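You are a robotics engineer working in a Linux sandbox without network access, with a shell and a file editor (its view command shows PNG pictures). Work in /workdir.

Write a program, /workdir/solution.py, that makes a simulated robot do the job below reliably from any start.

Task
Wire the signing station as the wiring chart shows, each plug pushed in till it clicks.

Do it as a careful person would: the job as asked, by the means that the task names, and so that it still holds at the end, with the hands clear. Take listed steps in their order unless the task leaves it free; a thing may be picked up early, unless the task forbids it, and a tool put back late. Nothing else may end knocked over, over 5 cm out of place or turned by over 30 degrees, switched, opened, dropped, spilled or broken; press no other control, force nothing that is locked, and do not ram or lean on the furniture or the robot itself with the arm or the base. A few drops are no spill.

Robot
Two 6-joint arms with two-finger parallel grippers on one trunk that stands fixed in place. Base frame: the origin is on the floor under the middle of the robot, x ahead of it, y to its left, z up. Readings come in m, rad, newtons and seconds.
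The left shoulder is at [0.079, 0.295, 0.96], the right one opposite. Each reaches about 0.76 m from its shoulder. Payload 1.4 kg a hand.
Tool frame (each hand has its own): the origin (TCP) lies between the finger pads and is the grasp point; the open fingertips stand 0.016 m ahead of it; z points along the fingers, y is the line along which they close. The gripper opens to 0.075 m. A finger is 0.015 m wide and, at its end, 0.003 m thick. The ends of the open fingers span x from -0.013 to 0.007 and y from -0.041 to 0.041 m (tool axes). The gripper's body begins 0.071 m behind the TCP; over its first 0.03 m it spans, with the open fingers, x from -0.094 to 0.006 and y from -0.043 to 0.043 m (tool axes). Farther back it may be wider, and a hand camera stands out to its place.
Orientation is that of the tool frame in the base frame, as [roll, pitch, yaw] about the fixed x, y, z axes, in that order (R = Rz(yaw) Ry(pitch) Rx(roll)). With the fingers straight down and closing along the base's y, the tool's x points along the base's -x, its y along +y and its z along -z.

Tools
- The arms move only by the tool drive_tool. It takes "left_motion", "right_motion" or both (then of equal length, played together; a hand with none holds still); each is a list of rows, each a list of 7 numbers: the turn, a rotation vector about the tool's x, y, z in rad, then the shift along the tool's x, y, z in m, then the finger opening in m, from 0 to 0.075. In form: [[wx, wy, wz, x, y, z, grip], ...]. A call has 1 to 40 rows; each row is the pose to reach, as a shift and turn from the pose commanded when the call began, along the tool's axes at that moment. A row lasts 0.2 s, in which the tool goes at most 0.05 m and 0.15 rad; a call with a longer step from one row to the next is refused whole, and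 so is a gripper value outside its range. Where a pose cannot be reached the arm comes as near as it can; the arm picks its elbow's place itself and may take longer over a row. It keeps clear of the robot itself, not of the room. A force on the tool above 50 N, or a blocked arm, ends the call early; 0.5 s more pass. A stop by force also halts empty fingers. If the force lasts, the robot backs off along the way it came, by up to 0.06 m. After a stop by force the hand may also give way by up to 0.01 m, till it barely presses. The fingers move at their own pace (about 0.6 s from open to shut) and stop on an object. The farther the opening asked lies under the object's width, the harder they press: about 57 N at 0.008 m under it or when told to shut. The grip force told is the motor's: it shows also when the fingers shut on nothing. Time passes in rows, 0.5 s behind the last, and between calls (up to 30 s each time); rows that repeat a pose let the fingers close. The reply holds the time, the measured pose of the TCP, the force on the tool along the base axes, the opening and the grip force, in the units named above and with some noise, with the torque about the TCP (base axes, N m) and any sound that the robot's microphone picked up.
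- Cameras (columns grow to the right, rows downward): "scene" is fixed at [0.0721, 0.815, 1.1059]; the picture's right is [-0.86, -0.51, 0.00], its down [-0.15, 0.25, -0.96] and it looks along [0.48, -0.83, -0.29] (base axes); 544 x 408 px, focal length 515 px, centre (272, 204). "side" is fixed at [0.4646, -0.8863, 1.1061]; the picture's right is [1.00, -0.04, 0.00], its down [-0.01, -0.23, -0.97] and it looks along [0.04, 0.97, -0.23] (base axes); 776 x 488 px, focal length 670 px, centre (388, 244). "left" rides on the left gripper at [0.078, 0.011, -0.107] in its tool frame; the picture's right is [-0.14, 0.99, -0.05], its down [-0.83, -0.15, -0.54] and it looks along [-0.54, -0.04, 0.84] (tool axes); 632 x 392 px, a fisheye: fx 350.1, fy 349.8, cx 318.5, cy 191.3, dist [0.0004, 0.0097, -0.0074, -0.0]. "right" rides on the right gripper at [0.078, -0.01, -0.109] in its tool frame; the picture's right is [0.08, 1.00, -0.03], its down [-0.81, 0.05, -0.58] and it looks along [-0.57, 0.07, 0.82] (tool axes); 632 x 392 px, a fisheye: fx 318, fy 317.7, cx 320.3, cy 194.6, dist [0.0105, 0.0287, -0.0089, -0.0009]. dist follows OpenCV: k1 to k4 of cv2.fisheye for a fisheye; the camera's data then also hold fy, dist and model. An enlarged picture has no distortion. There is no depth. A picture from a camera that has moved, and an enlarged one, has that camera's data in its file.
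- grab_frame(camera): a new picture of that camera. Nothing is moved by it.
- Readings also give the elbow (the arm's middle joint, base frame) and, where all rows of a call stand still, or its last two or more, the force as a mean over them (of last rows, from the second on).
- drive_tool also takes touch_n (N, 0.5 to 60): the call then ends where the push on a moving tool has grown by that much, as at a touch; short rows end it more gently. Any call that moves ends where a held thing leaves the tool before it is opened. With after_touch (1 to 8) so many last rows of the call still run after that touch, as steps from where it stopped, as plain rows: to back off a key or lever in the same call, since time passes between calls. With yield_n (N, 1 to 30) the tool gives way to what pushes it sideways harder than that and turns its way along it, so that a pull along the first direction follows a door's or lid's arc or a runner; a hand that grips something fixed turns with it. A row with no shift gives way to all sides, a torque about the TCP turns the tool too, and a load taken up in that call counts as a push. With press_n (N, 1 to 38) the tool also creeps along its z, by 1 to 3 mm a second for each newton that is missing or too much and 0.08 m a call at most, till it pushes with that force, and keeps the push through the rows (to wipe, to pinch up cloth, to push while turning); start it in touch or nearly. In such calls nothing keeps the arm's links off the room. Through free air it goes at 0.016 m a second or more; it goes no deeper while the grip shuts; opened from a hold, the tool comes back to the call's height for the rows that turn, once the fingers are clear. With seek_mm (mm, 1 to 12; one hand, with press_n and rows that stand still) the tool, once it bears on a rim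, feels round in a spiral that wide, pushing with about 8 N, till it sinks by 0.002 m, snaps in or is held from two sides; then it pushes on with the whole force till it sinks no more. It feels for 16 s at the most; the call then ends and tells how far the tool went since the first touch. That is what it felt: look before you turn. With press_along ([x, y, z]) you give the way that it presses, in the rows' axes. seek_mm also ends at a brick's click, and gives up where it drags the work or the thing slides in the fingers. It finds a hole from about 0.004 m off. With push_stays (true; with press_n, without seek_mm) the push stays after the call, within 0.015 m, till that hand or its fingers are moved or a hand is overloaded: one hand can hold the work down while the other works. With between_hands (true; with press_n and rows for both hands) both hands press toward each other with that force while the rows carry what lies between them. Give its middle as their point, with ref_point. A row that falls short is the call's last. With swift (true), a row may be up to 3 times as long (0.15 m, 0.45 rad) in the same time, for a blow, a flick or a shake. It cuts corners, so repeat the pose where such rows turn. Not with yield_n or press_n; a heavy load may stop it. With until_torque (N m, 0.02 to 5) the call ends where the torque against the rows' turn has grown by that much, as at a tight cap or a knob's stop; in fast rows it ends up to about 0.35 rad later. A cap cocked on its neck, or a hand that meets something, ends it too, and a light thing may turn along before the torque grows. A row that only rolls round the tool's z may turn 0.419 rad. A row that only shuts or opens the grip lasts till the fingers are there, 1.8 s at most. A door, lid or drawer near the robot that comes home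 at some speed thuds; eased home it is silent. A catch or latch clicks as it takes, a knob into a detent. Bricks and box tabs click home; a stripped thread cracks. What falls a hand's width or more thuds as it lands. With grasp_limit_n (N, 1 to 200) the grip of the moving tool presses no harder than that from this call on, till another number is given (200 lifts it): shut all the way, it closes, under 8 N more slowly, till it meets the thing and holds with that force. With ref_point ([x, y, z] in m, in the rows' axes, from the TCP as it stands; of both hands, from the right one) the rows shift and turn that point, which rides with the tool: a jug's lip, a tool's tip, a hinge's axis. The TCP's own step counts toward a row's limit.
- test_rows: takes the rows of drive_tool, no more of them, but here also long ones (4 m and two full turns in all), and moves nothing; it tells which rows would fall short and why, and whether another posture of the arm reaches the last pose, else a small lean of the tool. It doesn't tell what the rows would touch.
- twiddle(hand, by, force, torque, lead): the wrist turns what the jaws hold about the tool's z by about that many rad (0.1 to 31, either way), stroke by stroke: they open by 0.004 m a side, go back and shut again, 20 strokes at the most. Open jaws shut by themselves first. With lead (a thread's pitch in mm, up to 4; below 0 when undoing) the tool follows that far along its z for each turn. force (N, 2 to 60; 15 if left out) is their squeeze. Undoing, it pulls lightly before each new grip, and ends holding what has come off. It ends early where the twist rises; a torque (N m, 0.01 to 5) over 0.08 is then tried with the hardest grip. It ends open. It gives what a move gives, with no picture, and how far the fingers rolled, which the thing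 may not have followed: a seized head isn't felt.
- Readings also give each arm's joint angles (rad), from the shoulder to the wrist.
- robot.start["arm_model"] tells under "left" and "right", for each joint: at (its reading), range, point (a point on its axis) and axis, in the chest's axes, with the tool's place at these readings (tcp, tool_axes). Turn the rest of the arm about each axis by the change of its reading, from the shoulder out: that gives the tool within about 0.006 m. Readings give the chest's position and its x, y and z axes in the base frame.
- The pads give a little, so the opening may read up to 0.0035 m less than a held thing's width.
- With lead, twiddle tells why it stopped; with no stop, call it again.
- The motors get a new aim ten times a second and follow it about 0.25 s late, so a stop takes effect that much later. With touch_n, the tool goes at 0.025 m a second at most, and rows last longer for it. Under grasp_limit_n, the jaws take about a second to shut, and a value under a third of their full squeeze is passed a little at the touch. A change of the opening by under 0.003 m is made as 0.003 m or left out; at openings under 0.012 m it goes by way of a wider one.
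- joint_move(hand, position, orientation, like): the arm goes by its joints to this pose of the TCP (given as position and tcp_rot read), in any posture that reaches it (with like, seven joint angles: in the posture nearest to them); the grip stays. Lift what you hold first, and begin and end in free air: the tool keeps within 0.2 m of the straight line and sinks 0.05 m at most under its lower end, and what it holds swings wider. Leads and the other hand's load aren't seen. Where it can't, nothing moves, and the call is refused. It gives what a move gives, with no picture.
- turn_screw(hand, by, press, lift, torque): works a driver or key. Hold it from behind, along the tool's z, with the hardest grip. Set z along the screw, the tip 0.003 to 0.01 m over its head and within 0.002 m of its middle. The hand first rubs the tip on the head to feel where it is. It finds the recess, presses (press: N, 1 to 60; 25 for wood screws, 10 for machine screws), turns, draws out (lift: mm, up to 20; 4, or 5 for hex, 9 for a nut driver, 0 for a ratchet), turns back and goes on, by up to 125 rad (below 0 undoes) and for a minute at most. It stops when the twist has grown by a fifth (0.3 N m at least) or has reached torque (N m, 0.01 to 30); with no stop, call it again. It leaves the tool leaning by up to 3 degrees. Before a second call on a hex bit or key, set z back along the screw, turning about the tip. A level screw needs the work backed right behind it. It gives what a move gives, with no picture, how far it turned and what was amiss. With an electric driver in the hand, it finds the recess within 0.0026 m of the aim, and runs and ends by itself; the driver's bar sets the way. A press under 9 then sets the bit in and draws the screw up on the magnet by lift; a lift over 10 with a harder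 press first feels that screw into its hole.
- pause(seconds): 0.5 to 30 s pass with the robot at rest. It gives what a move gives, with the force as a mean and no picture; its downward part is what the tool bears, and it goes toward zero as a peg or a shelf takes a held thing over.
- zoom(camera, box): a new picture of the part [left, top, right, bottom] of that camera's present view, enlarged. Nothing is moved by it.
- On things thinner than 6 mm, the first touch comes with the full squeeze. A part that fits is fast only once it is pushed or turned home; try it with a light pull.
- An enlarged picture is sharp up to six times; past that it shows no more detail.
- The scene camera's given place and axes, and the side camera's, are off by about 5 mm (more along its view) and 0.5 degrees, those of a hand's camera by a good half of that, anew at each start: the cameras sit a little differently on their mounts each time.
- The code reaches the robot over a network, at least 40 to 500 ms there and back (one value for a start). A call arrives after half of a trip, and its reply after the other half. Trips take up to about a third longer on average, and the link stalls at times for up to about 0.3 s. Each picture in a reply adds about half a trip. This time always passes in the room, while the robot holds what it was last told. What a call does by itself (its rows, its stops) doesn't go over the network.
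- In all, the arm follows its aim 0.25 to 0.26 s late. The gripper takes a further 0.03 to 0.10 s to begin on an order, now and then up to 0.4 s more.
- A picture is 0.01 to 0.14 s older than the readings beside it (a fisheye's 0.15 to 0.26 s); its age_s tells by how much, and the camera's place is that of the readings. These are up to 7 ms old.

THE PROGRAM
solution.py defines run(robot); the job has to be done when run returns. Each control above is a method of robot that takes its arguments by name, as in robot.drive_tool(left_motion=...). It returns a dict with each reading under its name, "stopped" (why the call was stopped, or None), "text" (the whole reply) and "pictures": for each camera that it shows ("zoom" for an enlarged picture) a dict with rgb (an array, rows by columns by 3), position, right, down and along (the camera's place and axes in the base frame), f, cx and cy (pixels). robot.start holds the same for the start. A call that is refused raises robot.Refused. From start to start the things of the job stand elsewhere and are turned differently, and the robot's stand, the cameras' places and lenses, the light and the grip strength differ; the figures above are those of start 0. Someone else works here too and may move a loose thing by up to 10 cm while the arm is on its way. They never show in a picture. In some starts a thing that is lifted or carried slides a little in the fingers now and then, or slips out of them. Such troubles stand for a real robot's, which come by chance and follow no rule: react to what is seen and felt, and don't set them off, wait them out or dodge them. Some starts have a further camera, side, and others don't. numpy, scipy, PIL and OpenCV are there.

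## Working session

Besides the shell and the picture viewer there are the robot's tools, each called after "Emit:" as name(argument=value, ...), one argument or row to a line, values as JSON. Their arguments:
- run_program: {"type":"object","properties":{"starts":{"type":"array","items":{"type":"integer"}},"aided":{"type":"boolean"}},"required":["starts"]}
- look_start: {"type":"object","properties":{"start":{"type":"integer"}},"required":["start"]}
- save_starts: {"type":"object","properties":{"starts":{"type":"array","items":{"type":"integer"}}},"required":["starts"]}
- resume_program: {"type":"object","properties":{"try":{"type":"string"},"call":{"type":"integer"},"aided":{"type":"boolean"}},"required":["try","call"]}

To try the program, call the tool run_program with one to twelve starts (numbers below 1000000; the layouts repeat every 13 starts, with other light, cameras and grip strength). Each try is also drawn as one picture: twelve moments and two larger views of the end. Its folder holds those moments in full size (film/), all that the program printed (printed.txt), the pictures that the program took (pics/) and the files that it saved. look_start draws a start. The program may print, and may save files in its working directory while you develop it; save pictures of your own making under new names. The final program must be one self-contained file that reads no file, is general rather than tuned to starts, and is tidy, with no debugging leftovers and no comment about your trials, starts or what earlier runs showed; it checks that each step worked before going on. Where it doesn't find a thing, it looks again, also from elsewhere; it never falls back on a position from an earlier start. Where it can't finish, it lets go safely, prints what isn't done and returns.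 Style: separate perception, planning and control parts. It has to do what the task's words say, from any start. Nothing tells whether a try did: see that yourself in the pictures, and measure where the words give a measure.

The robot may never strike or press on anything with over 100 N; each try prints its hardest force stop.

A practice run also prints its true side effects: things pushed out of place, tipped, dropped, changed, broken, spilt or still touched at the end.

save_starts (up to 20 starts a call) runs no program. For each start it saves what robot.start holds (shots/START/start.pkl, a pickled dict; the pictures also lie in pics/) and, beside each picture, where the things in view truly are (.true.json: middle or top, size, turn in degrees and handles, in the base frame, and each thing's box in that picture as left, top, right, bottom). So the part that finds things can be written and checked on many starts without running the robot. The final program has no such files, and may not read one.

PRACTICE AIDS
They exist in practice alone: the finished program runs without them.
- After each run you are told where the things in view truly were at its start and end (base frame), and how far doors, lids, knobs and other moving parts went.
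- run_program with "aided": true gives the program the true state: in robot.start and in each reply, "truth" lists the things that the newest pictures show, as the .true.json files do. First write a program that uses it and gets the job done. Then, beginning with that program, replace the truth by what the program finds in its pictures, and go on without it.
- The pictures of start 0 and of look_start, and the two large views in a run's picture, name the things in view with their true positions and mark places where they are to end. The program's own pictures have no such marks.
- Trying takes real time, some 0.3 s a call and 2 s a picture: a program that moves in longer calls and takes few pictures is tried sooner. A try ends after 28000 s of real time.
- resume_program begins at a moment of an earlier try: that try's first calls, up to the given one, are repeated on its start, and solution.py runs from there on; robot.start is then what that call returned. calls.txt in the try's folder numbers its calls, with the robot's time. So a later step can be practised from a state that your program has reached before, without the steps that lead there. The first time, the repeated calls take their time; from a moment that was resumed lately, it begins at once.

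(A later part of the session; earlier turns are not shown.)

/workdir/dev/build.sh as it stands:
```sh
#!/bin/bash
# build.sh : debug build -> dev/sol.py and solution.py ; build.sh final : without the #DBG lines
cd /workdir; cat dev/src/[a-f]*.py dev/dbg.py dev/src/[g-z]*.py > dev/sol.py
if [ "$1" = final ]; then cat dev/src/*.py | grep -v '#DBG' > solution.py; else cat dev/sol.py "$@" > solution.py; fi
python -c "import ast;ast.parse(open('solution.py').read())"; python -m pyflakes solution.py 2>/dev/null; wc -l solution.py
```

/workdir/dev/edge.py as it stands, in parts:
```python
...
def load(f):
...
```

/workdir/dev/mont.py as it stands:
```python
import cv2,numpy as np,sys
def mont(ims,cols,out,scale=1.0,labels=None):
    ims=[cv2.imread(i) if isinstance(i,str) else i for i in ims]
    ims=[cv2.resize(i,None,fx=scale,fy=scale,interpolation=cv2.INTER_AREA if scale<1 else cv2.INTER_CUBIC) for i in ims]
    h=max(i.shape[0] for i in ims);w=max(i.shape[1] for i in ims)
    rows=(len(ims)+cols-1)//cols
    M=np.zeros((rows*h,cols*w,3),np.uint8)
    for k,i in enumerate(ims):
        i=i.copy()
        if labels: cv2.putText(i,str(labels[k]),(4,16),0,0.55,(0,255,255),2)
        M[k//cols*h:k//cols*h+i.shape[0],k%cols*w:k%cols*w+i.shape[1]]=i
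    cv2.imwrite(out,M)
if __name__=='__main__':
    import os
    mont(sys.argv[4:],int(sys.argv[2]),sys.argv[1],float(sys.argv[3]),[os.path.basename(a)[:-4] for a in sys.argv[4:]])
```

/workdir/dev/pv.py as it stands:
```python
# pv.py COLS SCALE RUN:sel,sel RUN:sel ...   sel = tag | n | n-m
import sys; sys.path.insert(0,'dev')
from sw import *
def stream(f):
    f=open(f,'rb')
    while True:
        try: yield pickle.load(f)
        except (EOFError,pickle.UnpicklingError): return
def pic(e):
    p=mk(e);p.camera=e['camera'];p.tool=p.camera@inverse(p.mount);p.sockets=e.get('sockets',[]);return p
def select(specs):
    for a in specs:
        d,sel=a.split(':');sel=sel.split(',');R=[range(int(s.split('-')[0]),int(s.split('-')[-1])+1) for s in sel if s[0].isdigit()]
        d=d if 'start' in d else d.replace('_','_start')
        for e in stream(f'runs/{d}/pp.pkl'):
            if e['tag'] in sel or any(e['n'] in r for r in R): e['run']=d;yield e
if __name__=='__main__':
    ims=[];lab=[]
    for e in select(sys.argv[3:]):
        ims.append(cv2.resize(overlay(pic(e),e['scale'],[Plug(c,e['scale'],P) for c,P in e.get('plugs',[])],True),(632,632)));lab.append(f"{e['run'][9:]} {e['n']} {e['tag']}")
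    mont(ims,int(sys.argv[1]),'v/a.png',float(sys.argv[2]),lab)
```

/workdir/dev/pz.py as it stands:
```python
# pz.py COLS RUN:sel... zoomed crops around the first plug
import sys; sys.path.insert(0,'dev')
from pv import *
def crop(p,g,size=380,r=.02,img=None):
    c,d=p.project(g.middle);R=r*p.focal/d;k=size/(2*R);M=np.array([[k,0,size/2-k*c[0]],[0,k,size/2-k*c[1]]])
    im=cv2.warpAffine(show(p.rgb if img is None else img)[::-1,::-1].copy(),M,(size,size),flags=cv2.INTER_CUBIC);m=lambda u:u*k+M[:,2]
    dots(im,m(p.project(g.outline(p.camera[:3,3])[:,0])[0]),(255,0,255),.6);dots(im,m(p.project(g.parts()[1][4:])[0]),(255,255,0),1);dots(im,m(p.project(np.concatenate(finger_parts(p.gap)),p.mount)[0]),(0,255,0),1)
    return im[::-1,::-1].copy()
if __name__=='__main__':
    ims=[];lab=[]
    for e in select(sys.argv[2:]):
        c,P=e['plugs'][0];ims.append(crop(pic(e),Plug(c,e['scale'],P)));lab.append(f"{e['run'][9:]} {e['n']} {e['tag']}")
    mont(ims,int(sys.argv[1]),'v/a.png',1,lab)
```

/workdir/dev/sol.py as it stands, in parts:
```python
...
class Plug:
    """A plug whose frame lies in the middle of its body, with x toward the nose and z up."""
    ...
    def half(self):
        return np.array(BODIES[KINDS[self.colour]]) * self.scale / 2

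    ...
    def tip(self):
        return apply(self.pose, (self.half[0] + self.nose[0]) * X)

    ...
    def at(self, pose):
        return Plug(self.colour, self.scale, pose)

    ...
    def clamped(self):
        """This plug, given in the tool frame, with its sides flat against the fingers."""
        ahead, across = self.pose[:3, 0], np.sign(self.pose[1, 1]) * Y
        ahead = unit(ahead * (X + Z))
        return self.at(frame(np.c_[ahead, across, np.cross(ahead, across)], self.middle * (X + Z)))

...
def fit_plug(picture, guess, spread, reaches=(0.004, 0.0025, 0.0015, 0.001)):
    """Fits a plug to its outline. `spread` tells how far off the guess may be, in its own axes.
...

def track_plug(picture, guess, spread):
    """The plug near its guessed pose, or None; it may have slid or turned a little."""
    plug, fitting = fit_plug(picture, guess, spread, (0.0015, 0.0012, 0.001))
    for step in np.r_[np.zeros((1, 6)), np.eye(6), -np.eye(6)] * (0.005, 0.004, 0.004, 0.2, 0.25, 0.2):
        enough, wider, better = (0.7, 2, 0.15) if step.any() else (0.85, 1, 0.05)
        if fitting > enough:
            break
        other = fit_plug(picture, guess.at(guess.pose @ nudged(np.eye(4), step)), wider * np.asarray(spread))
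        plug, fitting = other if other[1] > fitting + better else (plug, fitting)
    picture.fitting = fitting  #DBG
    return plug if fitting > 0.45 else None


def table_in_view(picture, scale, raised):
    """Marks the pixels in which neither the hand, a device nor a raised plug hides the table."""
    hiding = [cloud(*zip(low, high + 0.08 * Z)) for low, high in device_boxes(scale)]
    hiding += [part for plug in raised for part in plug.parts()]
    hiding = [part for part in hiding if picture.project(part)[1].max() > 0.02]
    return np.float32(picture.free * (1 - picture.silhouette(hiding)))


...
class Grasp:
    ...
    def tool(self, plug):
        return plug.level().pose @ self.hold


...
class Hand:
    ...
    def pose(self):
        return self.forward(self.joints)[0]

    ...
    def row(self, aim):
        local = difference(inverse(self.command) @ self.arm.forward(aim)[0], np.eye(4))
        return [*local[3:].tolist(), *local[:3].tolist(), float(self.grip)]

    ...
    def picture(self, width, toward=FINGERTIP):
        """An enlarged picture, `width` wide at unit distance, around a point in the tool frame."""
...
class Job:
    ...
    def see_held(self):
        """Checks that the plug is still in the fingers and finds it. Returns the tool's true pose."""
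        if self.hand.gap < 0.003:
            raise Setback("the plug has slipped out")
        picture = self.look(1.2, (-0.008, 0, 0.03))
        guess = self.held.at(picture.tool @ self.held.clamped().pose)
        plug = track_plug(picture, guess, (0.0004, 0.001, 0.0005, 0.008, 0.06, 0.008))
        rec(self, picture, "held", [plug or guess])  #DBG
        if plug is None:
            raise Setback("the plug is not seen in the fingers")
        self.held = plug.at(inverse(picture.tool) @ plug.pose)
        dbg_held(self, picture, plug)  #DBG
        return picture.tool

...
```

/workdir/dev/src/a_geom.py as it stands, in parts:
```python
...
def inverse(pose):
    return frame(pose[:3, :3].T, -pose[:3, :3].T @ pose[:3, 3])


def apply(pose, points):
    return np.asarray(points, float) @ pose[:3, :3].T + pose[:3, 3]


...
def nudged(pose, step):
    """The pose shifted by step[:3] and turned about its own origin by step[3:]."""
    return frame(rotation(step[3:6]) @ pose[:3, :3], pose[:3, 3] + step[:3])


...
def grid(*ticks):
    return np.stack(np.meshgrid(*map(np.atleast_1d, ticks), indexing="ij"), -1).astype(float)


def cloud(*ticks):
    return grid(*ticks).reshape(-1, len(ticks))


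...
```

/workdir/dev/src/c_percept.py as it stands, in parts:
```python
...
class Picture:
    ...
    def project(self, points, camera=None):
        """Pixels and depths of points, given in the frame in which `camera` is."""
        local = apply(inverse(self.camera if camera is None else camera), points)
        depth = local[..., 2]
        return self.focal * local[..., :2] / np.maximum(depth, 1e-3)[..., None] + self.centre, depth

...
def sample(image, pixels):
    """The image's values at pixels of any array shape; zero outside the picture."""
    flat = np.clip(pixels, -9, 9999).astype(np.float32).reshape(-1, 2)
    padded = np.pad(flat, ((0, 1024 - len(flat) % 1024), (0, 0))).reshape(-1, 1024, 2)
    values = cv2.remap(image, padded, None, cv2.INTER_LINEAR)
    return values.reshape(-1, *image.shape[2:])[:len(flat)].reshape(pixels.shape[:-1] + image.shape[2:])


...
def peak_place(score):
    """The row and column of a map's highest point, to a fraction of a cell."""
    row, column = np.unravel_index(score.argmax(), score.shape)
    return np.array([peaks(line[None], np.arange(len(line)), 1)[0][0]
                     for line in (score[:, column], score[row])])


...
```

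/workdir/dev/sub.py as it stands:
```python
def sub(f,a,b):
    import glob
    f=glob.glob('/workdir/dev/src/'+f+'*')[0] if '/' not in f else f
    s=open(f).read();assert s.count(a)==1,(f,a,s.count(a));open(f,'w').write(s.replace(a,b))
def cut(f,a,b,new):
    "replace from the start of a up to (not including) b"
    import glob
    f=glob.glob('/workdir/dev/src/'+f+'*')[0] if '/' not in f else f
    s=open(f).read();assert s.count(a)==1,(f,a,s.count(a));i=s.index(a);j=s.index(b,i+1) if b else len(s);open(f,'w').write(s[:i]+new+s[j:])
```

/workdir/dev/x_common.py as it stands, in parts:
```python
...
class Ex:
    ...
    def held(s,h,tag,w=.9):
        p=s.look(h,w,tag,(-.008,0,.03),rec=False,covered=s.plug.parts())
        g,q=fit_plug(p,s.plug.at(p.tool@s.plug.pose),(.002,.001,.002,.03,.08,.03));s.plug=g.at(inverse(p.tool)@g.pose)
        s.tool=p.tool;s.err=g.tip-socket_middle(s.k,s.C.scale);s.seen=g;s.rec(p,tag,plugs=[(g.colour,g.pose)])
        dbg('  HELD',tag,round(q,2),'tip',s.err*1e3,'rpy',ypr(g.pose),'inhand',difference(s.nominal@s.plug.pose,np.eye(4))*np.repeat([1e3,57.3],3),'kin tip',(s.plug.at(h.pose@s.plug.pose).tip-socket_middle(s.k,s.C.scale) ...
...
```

View /workdir/v/a.png

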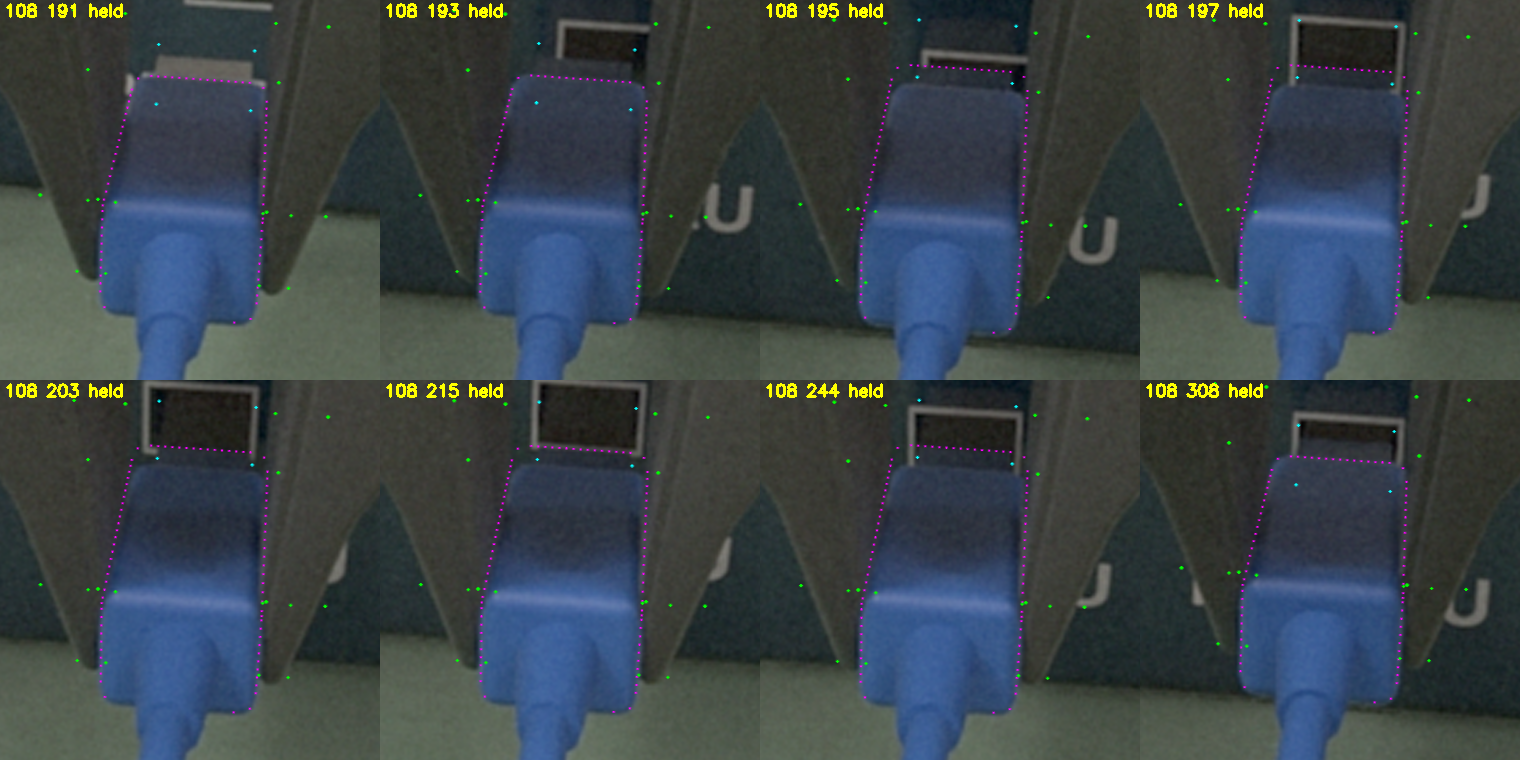

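```bash
cd /workdir && cat dev/bm.py dev/sl.py; sed -n 1,25p dev/sw.py; python dev/sl.py runs/02[2-6]_* | cut -c1-200 | tail -40
```

```text
# bm.py sel... : crop, map and detail of the first plug
import sys,glob; sys.path.insert(0,'dev')
from pz import *
ims=[];lab=[]
for e in select(sys.argv[1:]):
    p=pic(e);c,P=e['plugs'][0];g=Plug(c,e['scale'],P);f=fit_plug(p,g,(0.0004, 0.001, 0.0005, 0.008, 0.06, 0.008),(.001,))[1];m,d=p.plug_maps(c)
    ims.append(np.vstack([crop(p,g,220),crop(p,g,220,img=np.repeat(255*(1-m[...,None]),3,2))]));lab.append(f"{e['run'][-2:]} {e['n']} {f:.2f}")
mont(ims,len(ims),'v/a.png',1,lab)
# sl.py dirs : jumps of the in-hand pose, and the lowest fits
import sys,re,numpy as np,collections
np.set_printoptions(precision=1,suppress=True,linewidth=200)
F=collections.defaultdict(list)
for d in sys.argv[1:]:
    last=None
    for l in open(d+'/dbg.txt'):
        if '] WIRE' in l: last=None;w=' '.join(l.split()[2:4]);i=0;pushed=False
        if '] PUSH' in l: pushed=True
        if 'HELD' in l and not pushed:
            v=np.array(re.search(r'inhand \[([^\]]*)\]',l).group(1).split(),float);f=float(l.split()[2]);F[w].append(f);i+=1
            if last is None: last=v*[1,0,0,0,0,0];lim=2.5
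            else: lim=1
            if np.abs(v-last)[:3].max()>lim or abs(v-last)[4]>2.5: print(d[-2:],l.split()[0],w,i,f,(v-last)[[0,2,4]])
            last=v
for k,v in F.items(): print(k,np.percentile(v,[0,5,50])*100,end='; ')
import sys,pickle,time,json; sys.path.insert(0,'/workdir/dev')
from sol import *
from mont import mont
np.set_printoptions(linewidth=200,suppress=True,precision=3)
def swload(s):
    st,PP,state=pickle.load(open(f'/workdir/runs/008_start{s}/sweep.pkl','rb'))
    return st,PP,state
def show(rgb,g=.7): return (255*(np.asarray(rgb)[::-1,::-1,::-1]/255.)**g).astype(np.uint8).copy()
def mk(p,mount=None): return Picture(p['data'],p['side'],p['joints'],p['gap'],p['mount'] if mount is None else mount)
def dots(im,u,c,r=1):
    for a in u: cv2.circle(im,tuple((np.clip(a,-99,2999)*8).round().astype(int)),int(r*8),c,-1,cv2.LINE_AA,3)
def overlay(p,scale=None,plugs=(),fingers=False,k=1):
    im=show(p.rgb)[::-1,::-1].copy()
    if k>1: im=cv2.resize(im,None,fx=k,fy=k,interpolation=cv2.INTER_CUBIC)
    m=lambda u:(u+.5)*k-.5
    if scale:
        u,d=p.project(station_outline(p.camera[:3,3],scale)[:,0]);dots(im,m(u[d>.03]),(0,255,255),.6)
        u,d=p.project(np.array([socket_middle(k,scale) for k in range(8)]));dots(im,m(u[d>.03]),(0,255,255))
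        for o,a in dict(p.sockets).values(): dots(im,m(a),(0,0,255),.6)
    for g in plugs: dots(im,m(p.project(g.outline(p.camera[:3,3])[:,0])[0]),(255,0,255),.5);dots(im,m(p.project(g.parts()[1][4:])[0]),(255,255,0),.7)
    if fingers: dots(im,m(p.project(np.concatenate(finger_parts(p.gap)),p.mount)[0]),(0,255,0),1)
    return im[::-1,::-1].copy()
def truth(s):
    import glob
    o={}
27 [287] red 4 1 1.0 [ 0.  -0.5  6.4]
28 [32] blue 6 2 0.94 [ -0.9   3.6 -19. ]
28 [105] blue 6 2 0.74 [ -0.9   2.4 -10. ]
28 [107] blue 6 3 1.0 [-0.4 -1.7 10.8]
28 [319] white 0 4 0.86 [ 0.   0.4 -2.7]
31 [204] yellow 2 1 0.98 [ 0.  -3.2  1.2]
31 [1108] white 0 2 0.92 [ 0.3  1.  -6.1]
31 [1110] white 0 3 0.85 [-0.2 -0.6  3.4]
31 [1283] white 3 1 0.97 [ 0.   0.8 10.4]
31 [1441] white 3 1 1.0 [ 0.   0.8 14.6]
34 [126] yellow 2 1 1.0 [ 0.  -0.6 -8.4]
34 [264] white 3 1 1.0 [ 0.  -0.4  9.2]
36 [240] red 4 1 0.98 [ 0.   0.7 -4.4]
36 [455] white 3 2 0.93 [ 0.3  0.8 -4.8]
36 [457] white 3 3 0.86 [-0.3 -1.   5. ]
30 [205] red 4 1 0.98 [ 0.   0.1 -4.5]
31 [320] white 0 2 0.9 [ 0.1  0.9 -5.6]
31 [322] white 0 3 0.86 [-0.4 -0.5  3.7]
31 [324] white 0 4 0.93 [-0.3 -0.5  3.4]
36 [263] red 4 1 1.0 [ 0.  -1.9 -4.3]
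47 [246] red 4 1 1.0 [ 0.  -1.7 -4.1]
40 [229] red 4 1 0.98 [0.  1.3 3. ]
40 [256] red 4 1 0.98 [0.  0.7 2.7]
40 [375] blue 6 4 0.91 [ 0.2  0.9 -6.5]
40 [498] white 0 3 0.85 [ 0.   0.2 -3.2]
50 [382] white 3 1 0.83 [ 0.   0.7 -3.9]
50 [403] white 3 1 0.87 [ 0.   0.2 -3.1]
50 [405] white 3 2 1.0 [-0.2 -0.7  4.2]
01 [101] yellow 1 1 0.98 [ 0.  -0.2 -5.9]
01 [224] red 4 1 1.0 [ 0.  -4.2 -4.4]
02 [278] white 3 1 1.0 [ 0.   1.  -3.8]
05 [156] red 4 1 1.0 [ 0.  -0.4  2.9]
05 [229] blue 6 4 0.88 [ 0.   0.9 -5.7]
05 [300] white 0 4 0.86 [ 0.1  0.6 -3.3]
08 [195] blue 6 4 0.9 [ 0.2  1.  -7. ]
08 [339] red 4 1 1.0 [ 0.   0.6 -4.1]
09 [314] white 0 2 0.89 [ 0.1  1.  -6.3]
09 [316] white 0 3 1.0 [-0.4 -1.4  8.7]
blue 5 [ 58.   90.6 100. ]; blue 6 [ 60.   78.2 100. ]; yellow 1 [85. 90. 98.]; yellow 2 [88. 92. 98.]; red 4 [ 89.  95. 100.]; red 7 [ 93.  97. 100.]; white 0 [ 68.   83.2 100. ]; white 3 [71. 86. 98
```

```bash
cd /workdir && export OMP_NUM_THREADS=1 OPENBLAS_NUM_THREADS=1; cat > dev/hs.py <<'E'
# hs.py : collect held sequences (blue, white) into /tmp/hs.pkl
import sys,glob; sys.path.insert(0,'dev')
from pv import *
S=[]
for d in sorted(glob.glob('runs/02[2-6]_*')):
    cur=[]
    for e in list(stream(d+'/pp.pkl'))+[dict(tag='x')]:
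        if e['tag']=='held': e['run']=d[5:];cur.append(e)
        elif cur:
            if len(cur)>3: S.append(cur[:-1])
            cur=[]
def inhand(e): return inverse(e['camera']@inverse(e['mount']))@e['plugs'][0][1]
keep=[]
for s in S:
    T=np.array([Plug(e['plugs'][0][0],e['scale'],inhand(e)).tip for e in s])*1e3
    T=T@inhand(s[0])[:3,:3]
    keep.append((np.ptp(T[:,2]),s))
keep.sort(key=lambda k:-k[0])
print(len(keep),np.percentile([k[0] for k in keep],[50,75,90,95]))
for v,s in keep[:40]:
    T=np.array([Plug(e['plugs'][0][0],e['scale'],inhand(e)).tip for e in s])*1e3@inhand(s[0])[:3,:3]
    print(s[0]['run'],s[0]['n'],s[0]['plugs'][0][0],' '.join('%.1f'%t for t in (T[:,2]-T[0,2])[:18]))
pickle.dump([s[:14] for v,s in keep[:45]+keep[45::10]],open('/tmp/hs.pkl','wb'))
E
python dev/hs.py
```

```text
318 [0.337 0.755 1.656 2.089]
023_start28 103 blue 0.0 7.4 0.4 0.3 0.4 0.4
026_start108 189 blue 0.0 -0.1 0.1 4.7 4.7 4.7 5.0 5.0 5.7 5.1 4.7 5.0 5.0 5.2 5.2 5.2 5.2 5.2
026_start109 312 white 0.0 3.8 -1.4 -1.3 -1.3 -1.3 0.6
026_start105 223 blue 0.0 -0.1 0.5 4.2 4.3 0.3
025_start40 369 blue 0.0 0.0 0.0 4.2 4.3 4.3 0.3
024_start31 318 white 0.0 3.4 1.2 -0.8 -0.4 -0.3 -0.4 -0.3 0.1
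023_start31 1106 white 0.0 3.8 1.6 0.3 0.5 -0.1
023_start36 453 white 0.0 3.0 -0.3 0.1 0.0 0.0 0.0 2.2 2.1 2.1 2.1 2.1 2.1 2.1 2.1 2.1 2.1 2.2
026_start108 31 white 0.0 0.1 0.1 1.0 1.1 1.1 1.1 1.1 1.1 1.1 1.3 1.3 1.3 1.3 2.9 2.7
026_start105 294 white 0.0 0.4 0.7 2.7 2.5 0.4 0.3 0.7 0.5 0.7 0.6
024_start36 263 red 0.0 0.6 0.8 0.9 0.9 0.9 2.7
025_start50 403 white 0.0 -2.6 -2.5 -2.4 -2.4 -2.0 -2.0 -1.6
022_start27 356 white 0.0 -0.1 -0.2 -0.2 -0.1 -0.2 1.7 1.8 1.7 1.7 1.7 1.7 1.7 1.7 1.6 1.6 1.6 1.7
024_start27 333 white 0.0 0.4 0.5 0.6 2.2
023_start36 63 blue 0.0 -0.1 0.3 -2.0
026_start108 449 white 0.0 -0.1 0.2 0.2 0.2 0.2 2.0 2.0
024_start36 332 white 0.0 0.4 0.4 0.5 0.5 2.1
023_start36 170 red 0.0 -0.1 -0.1 -0.1 -0.0 -2.0
023_start35 30 blue 0.0 -0.0 0.1 0.1 -1.9
023_start33 246 white 0.0 -0.0 0.1 0.1 0.1 1.9
025_start40 494 white 0.0 0.3 1.9 0.5 0.5 0.1
023_start36 240 red 0.0 0.1 0.2 0.2 0.3 0.3 0.4 0.4 0.5 0.5 -1.4
026_start103 282 white 0.0 -0.4 -0.2 -0.2 -0.2 1.4
023_start28 313 white 0.0 0.2 0.3 1.8 1.2 -0.0
026_start103 239 white 0.0 0.1 0.2 0.3 0.6 0.8 0.7 1.8
026_start110 249 white 0.0 0.3 0.1 0.2 0.3 1.8
023_start34 164 red 0.0 0.0 0.1 0.1 0.1 -1.7
023_start28 347 white 0.0 0.1 0.3 0.3 0.3 0.2 0.3 0.1 1.7 0.4 0.3 0.4 0.4 0.4 0.4 0.3 0.4 0.4
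024_start36 32 white 0.0 0.2 0.4 0.4 0.4 0.4 0.5 0.5 0.2 0.3 0.3 1.7 1.7
024_start30 313 white 0.0 -0.1 0.1 0.1 1.6
026_start104 298 white 0.0 0.4 0.4 0.3 0.3 0.4 0.4 0.3 0.4 0.3 1.7
026_start100 200 blue 0.0 0.1 0.2 0.3 -1.3
023_start37 292 white 0.0 0.1 0.2 0.2 0.2 0.2 1.7
025_start51 289 red 0.0 0.1 0.1 0.2 0.2 0.1 1.6
022_start27 477 white 0.0 -0.1 -0.0 -0.0 0.0 -0.0 1.5
023_start30 406 white 0.0 0.1 0.3 0.4 0.4 1.6
026_start109 67 white 0.0 1.2 -0.1 -0.0 -0.0 -0.0 -0.4
026_start110 324 white 0.0 -0.0 0.3 0.3 1.5
022_start27 248 red 0.0 -0.0 -0.1 -0.0 -0.0 -0.0 -1.5
026_start110 179 blue 0.0 0.2 0.5 0.5 0.5 0.6 -0.9
```

```bash
cd /workdir && export OMP_NUM_THREADS=1 OPENBLAS_NUM_THREADS=1; cat > dev/ht.py <<'E'
import sys; sys.path.insert(0,'dev')
from pv import *
S=pickle.load(open('/tmp/hs.pkl','rb'))
def inhand(e): return inverse(e['camera']@inverse(e['mount']))@e['plugs'][0][1]
SP=np.array((0.0004, 0.001, 0.0005, 0.008, 0.06, 0.008))
def rear(p,g):
    pts=grid(-g.half[0],np.arange(-36,37)*2e-4,np.arange(-40,41)*2e-4+.001)[0]
    im=np.log(sample(p.grey,p.project(apply(g.pose,pts),p.mount)[0])+8)
    return cv2.GaussianBlur(im,(0,0),1)-cv2.GaussianBlur(im,(0,0),4)
for s in S[:13]+[S[20],S[23],S[36]]:
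    c=s[0]['plugs'][0][0];held=Plug(c,s[0]['scale'],inhand(s[0]));out=[];p0=pic(s[0])
    for e in s[1:7]:
        p=pic(e);g=held.at(p.tool@held.clamped().pose)
        a,fa=fit_plug(p,g,np.minimum(SP,.005),(0.0005,)*2)
        b=track_plug(p,g,SP) or g
        A,B=rear(p,held),rear(p0,held)[5:-5,5:-5];sc=cv2.matchTemplate(A,B,cv2.TM_CCOEFF_NORMED);sh=(peak_place(sc)-5)*.2
        out.append('%3d %4.1f>%3d %4.1f n%2d %5.2f'%(fa*100,(a.tip-g.tip)[2]*1e3,p.fitting*100,(b.tip-g.tip)[2]*1e3,sc.max()*100,sh[1]));p0=p
    print(s[0]['run'][-3:],s[0]['n'],c[0],' |'.join(out))
E
python dev/ht.py
```

```text
t28 103 b 100  0.0> 97  0.0 n78  0.06 | 97  0.1>100  0.1 n86 -0.10 |100  0.1> 97  0.0 n70  0.16 |100  0.2>100  0.2 n92 -0.02 |100  0.2> 93  0.2 n93 -0.01
108 189 b 100 -0.0>100 -0.1 n92  0.03 |100  0.1>100  0.1 n94  0.01 | 87 -0.0> 89  4.7 n77 -0.04 |100  0.1>100  0.1 n74  0.04 |100  0.0>100 -0.0 n93  0.00 |100  0.1> 97  0.2 n93 -0.01
109 312 w  60  0.1> 91  3.8 n90  0.03 | 59 -0.2>100 -1.4 n94 -0.20 | 60 -0.3>100 -1.4 n91 -0.07 | 60 -0.2>100 -1.4 n96  0.12 | 60 -0.3>100 -1.4 n97 -0.14 | 97  0.2>100  0.5 n91 -0.25
105 223 b 100 -0.0> 96 -0.1 n84 -0.04 | 85  0.2> 81  3.0 n78 -0.01 | 76  0.1> 90  4.2 n92  0.03 |100  0.3>100  0.4 n78  0.05 |100  0.1> 97  0.1 n78 -0.04
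t40 369 b 100  0.0>100  0.0 n87  0.02 | 90  0.0> 90  0.0 n81  0.02 | 78  0.0> 87  4.2 n96  0.01 |100  0.1> 96  0.1 n79 -0.00 |100  0.1>100  0.2 n97  0.00 |100  0.2>100  0.3 n74  0.03
t31 318 w  66 -0.2> 90  3.4 n92 -0.01 | 59  0.0> 83  1.1 n96 -0.18 | 88 -0.6> 90 -0.9 n99  0.01 | 97 -0.4>100 -0.5 n97 -0.19 |100 -0.4>100 -0.5 n98  0.05 |100 -0.4>100 -0.6 n99  0.04
t31 1106 w  84 -0.0> 91  3.8 n96  0.04 | 73 -0.1> 84  1.6 n90 -0.21 | 81  0.0> 81  0.2 n94 -0.05 |100  0.2>100  0.4 n94 -0.12 |100 -0.1>100 -0.1 n97  0.08
t36 453 w  76 -0.2> 93  3.0 n96 -0.02 | 86 -0.2> 86 -0.3 n88 -0.14 |100 -0.0>100  0.1 n95 -0.13 |100 -0.1>100  0.0 n98 -0.05 |100 -0.1>100  0.0 n98  0.00 |100 -0.0>100  0.0 n98  0.02
108 31 w  94  0.1> 94  0.1 n86  0.00 | 94  0.0> 97  0.2 n82 -0.38 | 88  0.5> 94  1.0 n97 -0.09 | 85  0.5> 94  1.1 n96  0.11 | 91  0.5> 97  1.1 n97 -0.15 | 91  0.5> 97  1.1 n99  0.03
105 294 w  95  0.3>100  0.4 n73 -0.33 | 90  0.3>100  0.6 n93 -0.23 | 79  0.0> 86  2.6 n96  0.10 | 79  0.0> 86  2.5 n96 -0.00 | 95  0.1>100  0.4 n99 -0.02 | 76  0.0> 79  0.3 n94 -0.10
t36 263 r 100  0.4>100  0.6 n84 -0.15 | 95  0.5>100  0.8 n85 -0.05 | 92  0.4>100  0.8 n87  0.00 | 95  0.4> 97  0.8 n88 -0.00 | 97  0.4>100  0.7 n89  0.02 | 56 -0.3> 97  2.4 n82 -0.64
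t50 403 w  54  0.0>100 -2.6 n95  0.04 | 84  0.1> 86  0.4 n86 -0.46 | 54 -0.3> 97 -2.4 n99 -0.02 | 56 -0.3> 97 -2.4 n99 -0.03 | 56 -0.3> 97 -2.0 n98  0.01 | 56 -0.3> 97 -2.0 n99  0.00
t27 356 w  94 -0.0> 94 -0.1 n79  0.11 | 97 -0.1> 94 -0.2 n80 -0.29 | 97 -0.2> 94 -0.2 n99  0.01 | 94 -0.1> 94 -0.2 n99 -0.01 | 97 -0.1> 94 -0.2 n99 -0.01 | 44  0.1> 97  1.7 n93 -0.12
t40 494 w  92  0.2> 92  0.3 n76 -0.17 | 62 -0.1> 85  1.9 n86 -0.34 | 87  0.2> 95  0.5 n98 -0.00 | 87  0.2> 95  0.5 n97  0.05 | 90 -0.0> 95  0.1 n99  0.00
t28 313 w 100  0.1>100  0.2 n86  0.01 |100  0.1>100  0.2 n94 -0.19 | 62 -0.0> 83  1.7 n97 -0.11 | 71  0.0> 82  1.1 n97  0.08 | 97 -0.1> 91 -0.1 n98  0.04
109 67 w  68  0.1> 80  1.2 n90  0.06 | 97 -0.2>100 -0.1 n83 -0.31 | 97 -0.2>100 -0.0 n99 -0.01 | 97 -0.2>100 -0.0 n99 -0.01 | 94 -0.2>100 -0.0 n99 -0.00 |100 -0.4>100 -0.4 n99 -0.00
```

```bash
cd /workdir && export OMP_NUM_THREADS=1 OPENBLAS_NUM_THREADS=1; cat > /tmp/e.py <<'E'
import sys; sys.path.insert(0,'dev')
from sub import *
sub('d_','def track_plug(picture, guess, spread):','def track_plug(picture, guess, spread, least_fitting=0.45):')
sub('d_','''    return plug if fitting > 0.45 else None
''','''    return plug if fitting > least_fitting else None


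def track_held(picture, guess):
    """The plug in the fingers, or None.

    Its shiny nose can pass for a part of its body, so a rise of its tip takes clear evidence.
    """
    spread = np.array([0.0004, 0.001, 0.0005, 0.008, 0.06, 0.008])
    plug = track_plug(picture, guess, spread)
    if plug and plug.tip[2] > guess.tip[2] + 0.001:
        steady, fitting = fit_plug(picture, guess, np.minimum(spread, 0.005), (0.0005, 0.0005))
        return track_plug(picture, guess, spread, min(fitting + 0.25, 0.935)) or steady
    return plug
''')
sub('g_','plug = track_plug(picture, guess, (0.0004, 0.001, 0.0005, 0.008, 0.06, 0.008))','plug = track_held(picture, guess)')
E
python /tmp/e.py; dev/build.sh; cat > dev/hu.py <<'E'
import sys; sys.path.insert(0,'dev')
from pv import *
S=pickle.load(open('/tmp/hs.pkl','rb'))
def inhand(e): return inverse(e['camera']@inverse(e['mount']))@e['plugs'][0][1]
SP=np.array((0.0004, 0.001, 0.0005, 0.008, 0.06, 0.008))
for s in S[:13]+[S[20],S[23],S[36]]:
    c=s[0]['plugs'][0][0];h0=held=Plug(c,s[0]['scale'],inhand(s[0]));out=[]
    for e in s[1:10]:
        p=pic(e);g=held.at(p.tool@held.clamped().pose);b=track_held(p,g) or g;held=b.at(inverse(p.tool)@b.pose)
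        out.append('%4.1f'%((held.tip-h0.tip)@h0.pose[:3,2]*1e3))
    print(s[0]['run'][-3:],s[0]['n'],c[0],' '.join(out))
steps=[(0,0,0),(0,0,.05),(0,0,-.05),(0,0,.12),(0,0,-.12),(0,0,.25),(0,0,-.25),(.0015,0,0),(-.0015,0,0),(.004,0,0),(-.004,0,0),(0,.0015,0),(0,-.0015,0),(0,.004,0),(0,-.004,0)]
E=[];
for s in S[45:]:
    e=s[2];p=pic(e);t=Plug(e['plugs'][0][0],e['scale'],e['plugs'][0][1]);row=[]
    for x,z,a in steps:
        g=t.at(t.pose@nudged(np.eye(4),np.array([x,0,z,0,a,0.])));r=[]
        for f in (lambda g:track_plug(p,g,SP),lambda g:track_held(p,g)):
            b=g
            for _ in range(2): b=f(b) or b
            r.append(np.abs(b.tip-t.tip)[[0,2]]*1e3)
        row.append(r)
    E.append(row)
E=np.array(E)
for k,st in enumerate(steps): print(st,'median x,z',np.median(E[:,k],0).round(1).tolist(),'z>1.5',(E[:,k,:,1]>1.5).mean(0).round(2))
E
time python dev/hu.py
```

```text
1687 solution.py
t28 103 b  0.0  0.1  0.1  0.2  0.3
108 189 b -0.1  0.1 -0.0  0.1  0.0  0.3  0.3  0.2  0.3
109 312 w  3.8 -1.4 -1.4 -1.3 -1.3  0.6
105 223 b -0.1  0.1  0.2  0.5  0.3
t40 369 b  0.0  0.0  0.1  0.1  0.2  0.3
t31 318 w -0.2 -1.0 -0.9 -0.4 -0.4 -0.4 -0.3  0.0
t31 1106 w -0.0 -0.1  0.2  0.4 -0.1
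t36 453 w -0.2 -0.3  0.0  0.0 -0.0  0.0  2.1  2.1  2.1
108 31 w  0.1  0.2  1.1  1.1  1.1  1.1  1.1  1.1  1.1
105 294 w  0.4  0.7  0.4  0.3  0.4  0.3  0.6  0.5  0.7
t36 263 r  0.6  0.8  0.9  0.9  0.9  2.7
t50 403 w -2.6 -2.5 -2.4 -2.4 -2.0 -2.0 -1.6
t27 356 w -0.1 -0.2 -0.2 -0.2 -0.2  1.7  1.8  1.7  1.7
t40 494 w  0.3  0.1  0.5  0.5  0.1
t28 313 w  0.2  0.3  0.2  1.1 -0.0
109 67 w  0.0 -0.0 -0.0 -0.0 -0.0 -0.4
(0, 0, 0) median x,z [[0.1, 0.1], [0.1, 0.1]] z>1.5 [0. 0.]
(0, 0, 0.05) median x,z [[0.2, 0.1], [0.2, 0.1]] z>1.5 [0. 0.]
(0, 0, -0.05) median x,z [[0.1, 0.0], [0.1, 0.0]] z>1.5 [0. 0.]
(0, 0, 0.12) median x,z [[0.2, 0.1], [0.2, 0.1]] z>1.5 [0. 0.]
(0, 0, -0.12) median x,z [[0.1, 0.1], [0.1, 0.1]] z>1.5 [0. 0.]
(0, 0, 0.25) median x,z [[0.2, 0.1], [0.2, 0.1]] z>1.5 [0.04 0.04]
(0, 0, -0.25) median x,z [[0.1, 0.1], [0.1, 0.1]] z>1.5 [0.14 0.14]
(0.0015, 0, 0) median x,z [[1.0, 0.3], [1.0, 0.3]] z>1.5 [0. 0.]
(-0.0015, 0, 0) median x,z [[1.1, 0.4], [1.1, 0.4]] z>1.5 [0. 0.]
(0.004, 0, 0) median x,z [[3.6, 3.0], [3.6, 3.0]] z>1.5 [0.68 0.68]
(-0.004, 0, 0) median x,z [[3.2, 1.2], [3.2, 1.2]] z>1.5 [0.36 0.36]
(0, 0.0015, 0) median x,z [[0.5, 0.2], [0.5, 0.2]] z>1.5 [0.04 0.04]
(0, -0.0015, 0) median x,z [[0.2, 0.1], [0.2, 0.1]] z>1.5 [0.11 0.11]
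(0, 0.004, 0) median x,z [[1.0, 2.0], [1.0, 2.1]] z>1.5 [0.61 0.64]
(0, -0.004, 0) median x,z [[0.3, 2.7], [0.3, 2.7]] z>1.5 [0.71 0.71]
real	1m37.484s
user	1m35.923s
sys	0m0.446s
```

```bash
cd /workdir && export OMP_NUM_THREADS=1 OPENBLAS_NUM_THREADS=1; cat > /tmp/e.py <<'E'
import sys; sys.path.insert(0,'dev')
from sub import *
sub('d_','def track_plug(picture, guess, spread, least_fitting=0.45):','def track_plug(picture, guess, spread):')
cut('d_','    return plug if fitting > least_fitting else None','def table_in_view','''    return plug if fitting > 0.45 else None


def track_held(picture, guess):
    """The plug in the fingers, or None; it may have slid or tilted between them.

    Its shiny nose can pass for a part of its body, so a rise of its tip takes clear evidence.
    """
    spread = np.array([0.0004, 0.001, 0.0005, 0.008, 0.06, 0.008])
    plug, fitting = fit_plug(picture, guess, spread, (0.0015, 0.0012, 0.001))
    if fitting < (0.85 if np.linalg.norm(plug.tip - guess.tip) < 0.001 else 0.97):
        fits = [(fitting + 0.03, plug, fitting)]
        for step in cloud(0, 0, np.linspace(-0.006, 0.006, 5), 0, np.linspace(-0.36, 0.36, 5), 0):
            plug, fitting = fit_plug(picture, guess.at(guess.pose @ nudged(np.eye(4), step)),
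                                     np.maximum(spread, 0.001), (0.0025, 0.0015, 0.001))
            fits.append((fitting - 6 * np.linalg.norm(plug.middle - guess.middle), plug, fitting))
        _, plug, fitting = max(fits, key=lambda fit: fit[0])
        steady = fit_plug(picture, guess, np.minimum(spread, 0.005), (0.0005, 0.0005))
        if fitting < min(steady[1] + (0.25 if plug.tip[2] > guess.tip[2] else 0.05), 0.935):
            plug, fitting = steady
    picture.fitting = fitting  #DBG
    return plug if fitting > 0.45 else None


''')
E
python /tmp/e.py; dev/build.sh; time python dev/hu.py
```

```text
1695 solution.py
t28 103 b  0.0  0.1  0.1  0.2  0.3
108 189 b -0.1  0.1 -0.0  0.1  0.0  0.3  0.3  0.2  0.3
109 312 w  4.0 -1.4 -1.4 -1.3 -1.3  0.6
105 223 b -0.1  0.1  0.2  0.5  0.3
t40 369 b  0.0  0.0  0.1  0.1  0.2  0.3
t31 318 w -0.2 -1.0 -0.9 -0.4 -0.4 -0.4 -0.3  0.0
t31 1106 w -0.0 -0.1  0.6  0.4 -0.2
t36 453 w -0.2 -0.3  0.0  0.0 -0.0  0.0  2.1  2.1  2.1
108 31 w  0.1  0.2  1.1  1.1  1.1  1.1  1.1  1.1  1.1
105 294 w  0.4  0.7  0.4  0.3  0.4  0.3  0.6  0.5  0.7
t36 263 r  0.6  0.8  0.9  0.9  0.9  2.7
t50 403 w -2.6 -2.5 -2.4 -2.4 -2.0 -2.0 -1.6
t27 356 w -0.1 -0.2 -0.2 -0.2 -0.2  1.7  1.8  1.7  1.7
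t40 494 w  0.3  1.9  0.5  0.4  0.0
t28 313 w  0.2  0.3  0.2  0.3 -0.0
109 67 w  0.0 -0.0 -0.0 -0.0 -0.0 -0.4
(0, 0, 0) median x,z [[0.1, 0.1], [0.1, 0.1]] z>1.5 [0. 0.]
(0, 0, 0.05) median x,z [[0.2, 0.1], [0.2, 0.1]] z>1.5 [0. 0.]
(0, 0, -0.05) median x,z [[0.1, 0.0], [0.1, 0.1]] z>1.5 [0. 0.]
(0, 0, 0.12) median x,z [[0.2, 0.1], [0.2, 0.1]] z>1.5 [0. 0.]
(0, 0, -0.12) median x,z [[0.1, 0.1], [0.1, 0.1]] z>1.5 [0. 0.]
(0, 0, 0.25) median x,z [[0.2, 0.1], [0.1, 0.1]] z>1.5 [0.04 0.  ]
(0, 0, -0.25) median x,z [[0.1, 0.1], [0.3, 0.1]] z>1.5 [0.14 0.  ]
(0.0015, 0, 0) median x,z [[1.0, 0.3], [1.0, 0.3]] z>1.5 [0. 0.]
(-0.0015, 0, 0) median x,z [[1.1, 0.4], [1.1, 0.4]] z>1.5 [0. 0.]
(0.004, 0, 0) median x,z [[3.6, 3.0], [2.6, 1.3]] z>1.5 [0.68 0.39]
(-0.004, 0, 0) median x,z [[3.2, 1.2], [2.3, 0.7]] z>1.5 [0.36 0.04]
(0, 0.0015, 0) median x,z [[0.5, 0.2], [0.5, 0.2]] z>1.5 [0.04 0.  ]
(0, -0.0015, 0) median x,z [[0.2, 0.1], [0.3, 0.1]] z>1.5 [0.11 0.  ]
(0, 0.004, 0) median x,z [[1.0, 2.0], [0.7, 0.2]] z>1.5 [0.61 0.04]
(0, -0.004, 0) median x,z [[0.3, 2.7], [0.4, 0.1]] z>1.5 [0.71 0.  ]
real	4m42.101s
user	4m38.860s
sys	0m0.742s
```

```bash
cd /workdir && cp -r dev/src dev/src_026b && sed -n '/^def track_plug/,/^def table_in_view/p' dev/src/d_plugs.py | head -50; ls runs/026_start108; python - <<'E'
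import json
d=json.load(open('/workdir/shots/3/pics/000_scene.true.json'))
print(json.dumps(d)[:1500])
E
```

```text
def track_plug(picture, guess, spread):
    """The plug near its guessed pose, or None; it may have slid or turned a little."""
    plug, fitting = fit_plug(picture, guess, spread, (0.0015, 0.0012, 0.001))
    for step in np.r_[np.zeros((1, 6)), np.eye(6), -np.eye(6)] * (0.005, 0.004, 0.004, 0.2, 0.25, 0.2):
        enough, wider, better = (0.7, 2, 0.15) if step.any() else (0.85, 1, 0.05)
        if fitting > enough:
            break
        other = fit_plug(picture, guess.at(guess.pose @ nudged(np.eye(4), step)), wider * np.asarray(spread))
        plug, fitting = other if other[1] > fitting + better else (plug, fitting)
    picture.fitting = fitting  #DBG
    return plug if fitting > 0.45 else None


def track_held(picture, guess):
    """The plug in the fingers, or None; it may have slid or tilted between them.

    Its shiny nose can pass for a part of its body, so a rise of its tip takes clear evidence.
    """
    spread = np.array([0.0004, 0.001, 0.0005, 0.008, 0.06, 0.008])
    plug, fitting = fit_plug(picture, guess, spread, (0.0015, 0.0012, 0.001))
    if fitting < (0.85 if np.linalg.norm(plug.tip - guess.tip) < 0.001 else 0.97):
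        fits = [(fitting + 0.03, plug, fitting)]
        for step in cloud(0, 0, np.linspace(-0.006, 0.006, 5), 0, np.linspace(-0.36, 0.36, 5), 0):
            plug, fitting = fit_plug(picture, guess.at(guess.pose @ nudged(np.eye(4), step)),
                                     np.maximum(spread, 0.001), (0.0025, 0.0015, 0.001))
            fits.append((fitting - 6 * np.linalg.norm(plug.middle - guess.middle), plug, fitting))
        _, plug, fitting = max(fits, key=lambda fit: fit[0])
        steady = fit_plug(picture, guess, np.minimum(spread, 0.005), (0.0005, 0.0005))
        if fitting < min(steady[1] + (0.25 if plug.tip[2] > guess.tip[2] else 0.05), 0.935):
            plug, fitting = steady
    picture.fitting = fitting  #DBG
    return plug if fitting > 0.45 else None


def table_in_view(picture, scale, raised):
calls.txt
dbg.txt
film
film.png
log.pkl
pics
pp.pkl
printed.txt
solution.py
{"time_s": 0.0, "things": [{"name": "white lead", "centre": [0.287, 0.313, 0.739], "corners": [[0.314, 0.19, 0.738], [0.42, 0.195, 0.742], [0.35, 0.438, 0.742], [0.227, 0.42, 0.738]], "top_z": 0.742, "box": [160, 151, 260, 231]}, {"name": "white plug", "centre": [0.444, 0.196, 0.742], "size": [0.018, 0.011, 0.053], "yaw": -87.0, "tilt": 90, "foot_top_z": [0.736, 0.747], "box": [260, 214, 286, 225]}, {"name": "white plug", "centre": [0.374, 0.437, 0.742], "size": [0.018, 0.011, 0.053], "yaw": -93.0, "tilt": 90, "foot_top_z": [0.736, 0.747], "box": [217, 146, 239, 155]}, {"name": "yellow lead", "centre": [0.349, 0.331, 0.739], "corners": [[0.4, 0.293, 0.742], [0.393, 0.389, 0.742], [0.327, 0.364, 0.738], [0.327, 0.296, 0.738]], "top_z": 0.742, "box": [207, 162, 245, 197]}, {"name": "yellow plug", "centre": [0.423, 0.301, 0.742], "size": [0.021, 0.012, 0.053], "yaw": -72.0, "tilt": 90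, "foot_top_z": [0.736, 0.748], "box": [245, 180, 268, 193]}, {"name": "yellow plug", "centre": [0.416, 0.397, 0.742], "size": [0.021, 0.012, 0.053], "yaw": -71.0, "tilt": 90, "foot_top_z": [0.736, 0.748], "box": [237, 153, 259, 165]}, {"name": "red lead", "centre": [0.432, 0.011, 0.739], "corners": [[0.483, -0.151, 0.742], [0.523, 0.169, 0.742], [0.452, 0.166, 0.738], [0.391, -0.121, 0.738]], "top_z": 0.742, "box": [266, 221, 312, 300]}, {"name": "red plug", "centre": [0.541, 0.152, 0.742], "size": [0.018, 0.011, 0.053], "yaw": -134.0, "tilt": 90, "foot_top_z": [0.736, 0.747], "box": [311, 223, 336
```

Emit:
save_starts(
  starts=[200,201,202,203,204,205,206,207,208,209,210,211,212,213,214,215,216,217,218,219],
)

```text
shots/200: start.pkl, pics/000_scene.true.json, pics/000_right.true.json, pics/000_left.true.json, pics/000_side.true.json
shots/201: start.pkl, pics/000_scene.true.json, pics/000_right.true.json, pics/000_left.true.json, pics/000_side.true.json
shots/202: start.pkl, pics/000_scene.true.json, pics/000_right.true.json, pics/000_left.true.json, pics/000_side.true.json
shots/203: start.pkl, pics/000_scene.true.json, pics/000_right.true.json, pics/000_left.true.json, pics/000_side.true.json
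shots/204: start.pkl, pics/000_scene.true.json, pics/000_right.true.json, pics/000_left.true.json, pics/000_side.true.json
shots/205: start.pkl, pics/000_scene.true.json, pics/000_right.true.json, pics/000_left.true.json, pics/000_side.true.json
shots/206: start.pkl, pics/000_scene.true.json, pics/000_right.true.json, pics/000_left.true.json, pics/000_side.true.json
shots/207: start.pkl, pics/000_scene.true.json, pics/000_right.true.json, pics/000_left.true.json, pics/000_side.true.json
shots/208: start.pkl, pics/000_scene.true.json, pics/000_right.true.json, pics/000_left.true.json, pics/000_side.true.json
shots/209: start.pkl, pics/000_scene.true.json, pics/000_right.true.json, pics/000_left.true.json, pics/000_side.true.json
shots/210: start.pkl, pics/000_scene.true.json, pics/000_right.true.json, pics/000_left.true.json, pics/000_side.true.json
shots/211: start.pkl, pics/000_scene.true.json, pics/000_right.true.json, pics/000_left.true.json, pics/000_side.true.json
shots/212: start.pkl, pics/000_scene.true.json, pics/000_right.true.json, pics/000_left.true.json, pics/000_side.true.json
shots/213: start.pkl, pics/000_scene.true.json, pics/000_right.true.json, pics/000_left.true.json, pics/000_side.true.json
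shots/214: start.pkl, pics/000_scene.true.json, pics/000_right.true.json, pics/000_left.true.json, pics/000_side.true.json
shots/215: start.pkl, pics/000_scene.true.json, pics/000_right.true.json, pics/000_left.true.json, pics/000_side.true.json
shots/216: start.pkl, pics/000_scene.true.json, pics/000_right.true.json, pics/000_left.true.json, pics/000_side.true.json
shots/217: start.pkl, pics/000_scene.true.json, pics/000_right.true.json, pics/000_left.true.json, pics/000_side.true.json
shots/218: start.pkl, pics/000_scene.true.json, pics/000_right.true.json, pics/000_left.true.json, pics/000_side.true.json
shots/219: start.pkl, pics/000_scene.true.json, pics/000_right.true.json, pics/000_left.true.json, pics/000_side.true.json
```

Emit:
save_starts(
  starts=[220,221,222,223,224,225,226,227,228,229,230,231,232,233,234,235,236,237,238,239],
)

```text
shots/220: start.pkl, pics/000_scene.true.json, pics/000_right.true.json, pics/000_left.true.json, pics/000_side.true.json
shots/221: start.pkl, pics/000_scene.true.json, pics/000_right.true.json, pics/000_left.true.json, pics/000_side.true.json
shots/222: start.pkl, pics/000_scene.true.json, pics/000_right.true.json, pics/000_left.true.json, pics/000_side.true.json
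shots/223: start.pkl, pics/000_scene.true.json, pics/000_right.true.json, pics/000_left.true.json, pics/000_side.true.json
shots/224: start.pkl, pics/000_scene.true.json, pics/000_right.true.json, pics/000_left.true.json, pics/000_side.true.json
shots/225: start.pkl, pics/000_scene.true.json, pics/000_right.true.json, pics/000_left.true.json, pics/000_side.true.json
shots/226: start.pkl, pics/000_scene.true.json, pics/000_right.true.json, pics/000_left.true.json, pics/000_side.true.json
shots/227: start.pkl, pics/000_scene.true.json, pics/000_right.true.json, pics/000_left.true.json, pics/000_side.true.json
shots/228: start.pkl, pics/000_scene.true.json, pics/000_right.true.json, pics/000_left.true.json, pics/000_side.true.json
shots/229: start.pkl, pics/000_scene.true.json, pics/000_right.true.json, pics/000_left.true.json, pics/000_side.true.json
shots/230: start.pkl, pics/000_scene.true.json, pics/000_right.true.json, pics/000_left.true.json, pics/000_side.true.json
shots/231: start.pkl, pics/000_scene.true.json, pics/000_right.true.json, pics/000_left.true.json, pics/000_side.true.json
shots/232: start.pkl, pics/000_scene.true.json, pics/000_right.true.json, pics/000_left.true.json, pics/000_side.true.json
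shots/233: start.pkl, pics/000_scene.true.json, pics/000_right.true.json, pics/000_left.true.json, pics/000_side.true.json
shots/234: start.pkl, pics/000_scene.true.json, pics/000_right.true.json, pics/000_left.true.json, pics/000_side.true.json
shots/235: start.pkl, pics/000_scene.true.json, pics/000_right.true.json, pics/000_left.true.json, pics/000_side.true.json
shots/236: start.pkl, pics/000_scene.true.json, pics/000_right.true.json, pics/000_left.true.json, pics/000_side.true.json
shots/237: start.pkl, pics/000_scene.true.json, pics/000_right.true.json, pics/000_left.true.json, pics/000_side.true.json
shots/238: start.pkl, pics/000_scene.true.json, pics/000_right.true.json, pics/000_left.true.json, pics/000_side.true.json
shots/239: start.pkl, pics/000_scene.true.json, pics/000_right.true.json, pics/000_left.true.json, pics/000_side.true.json
```

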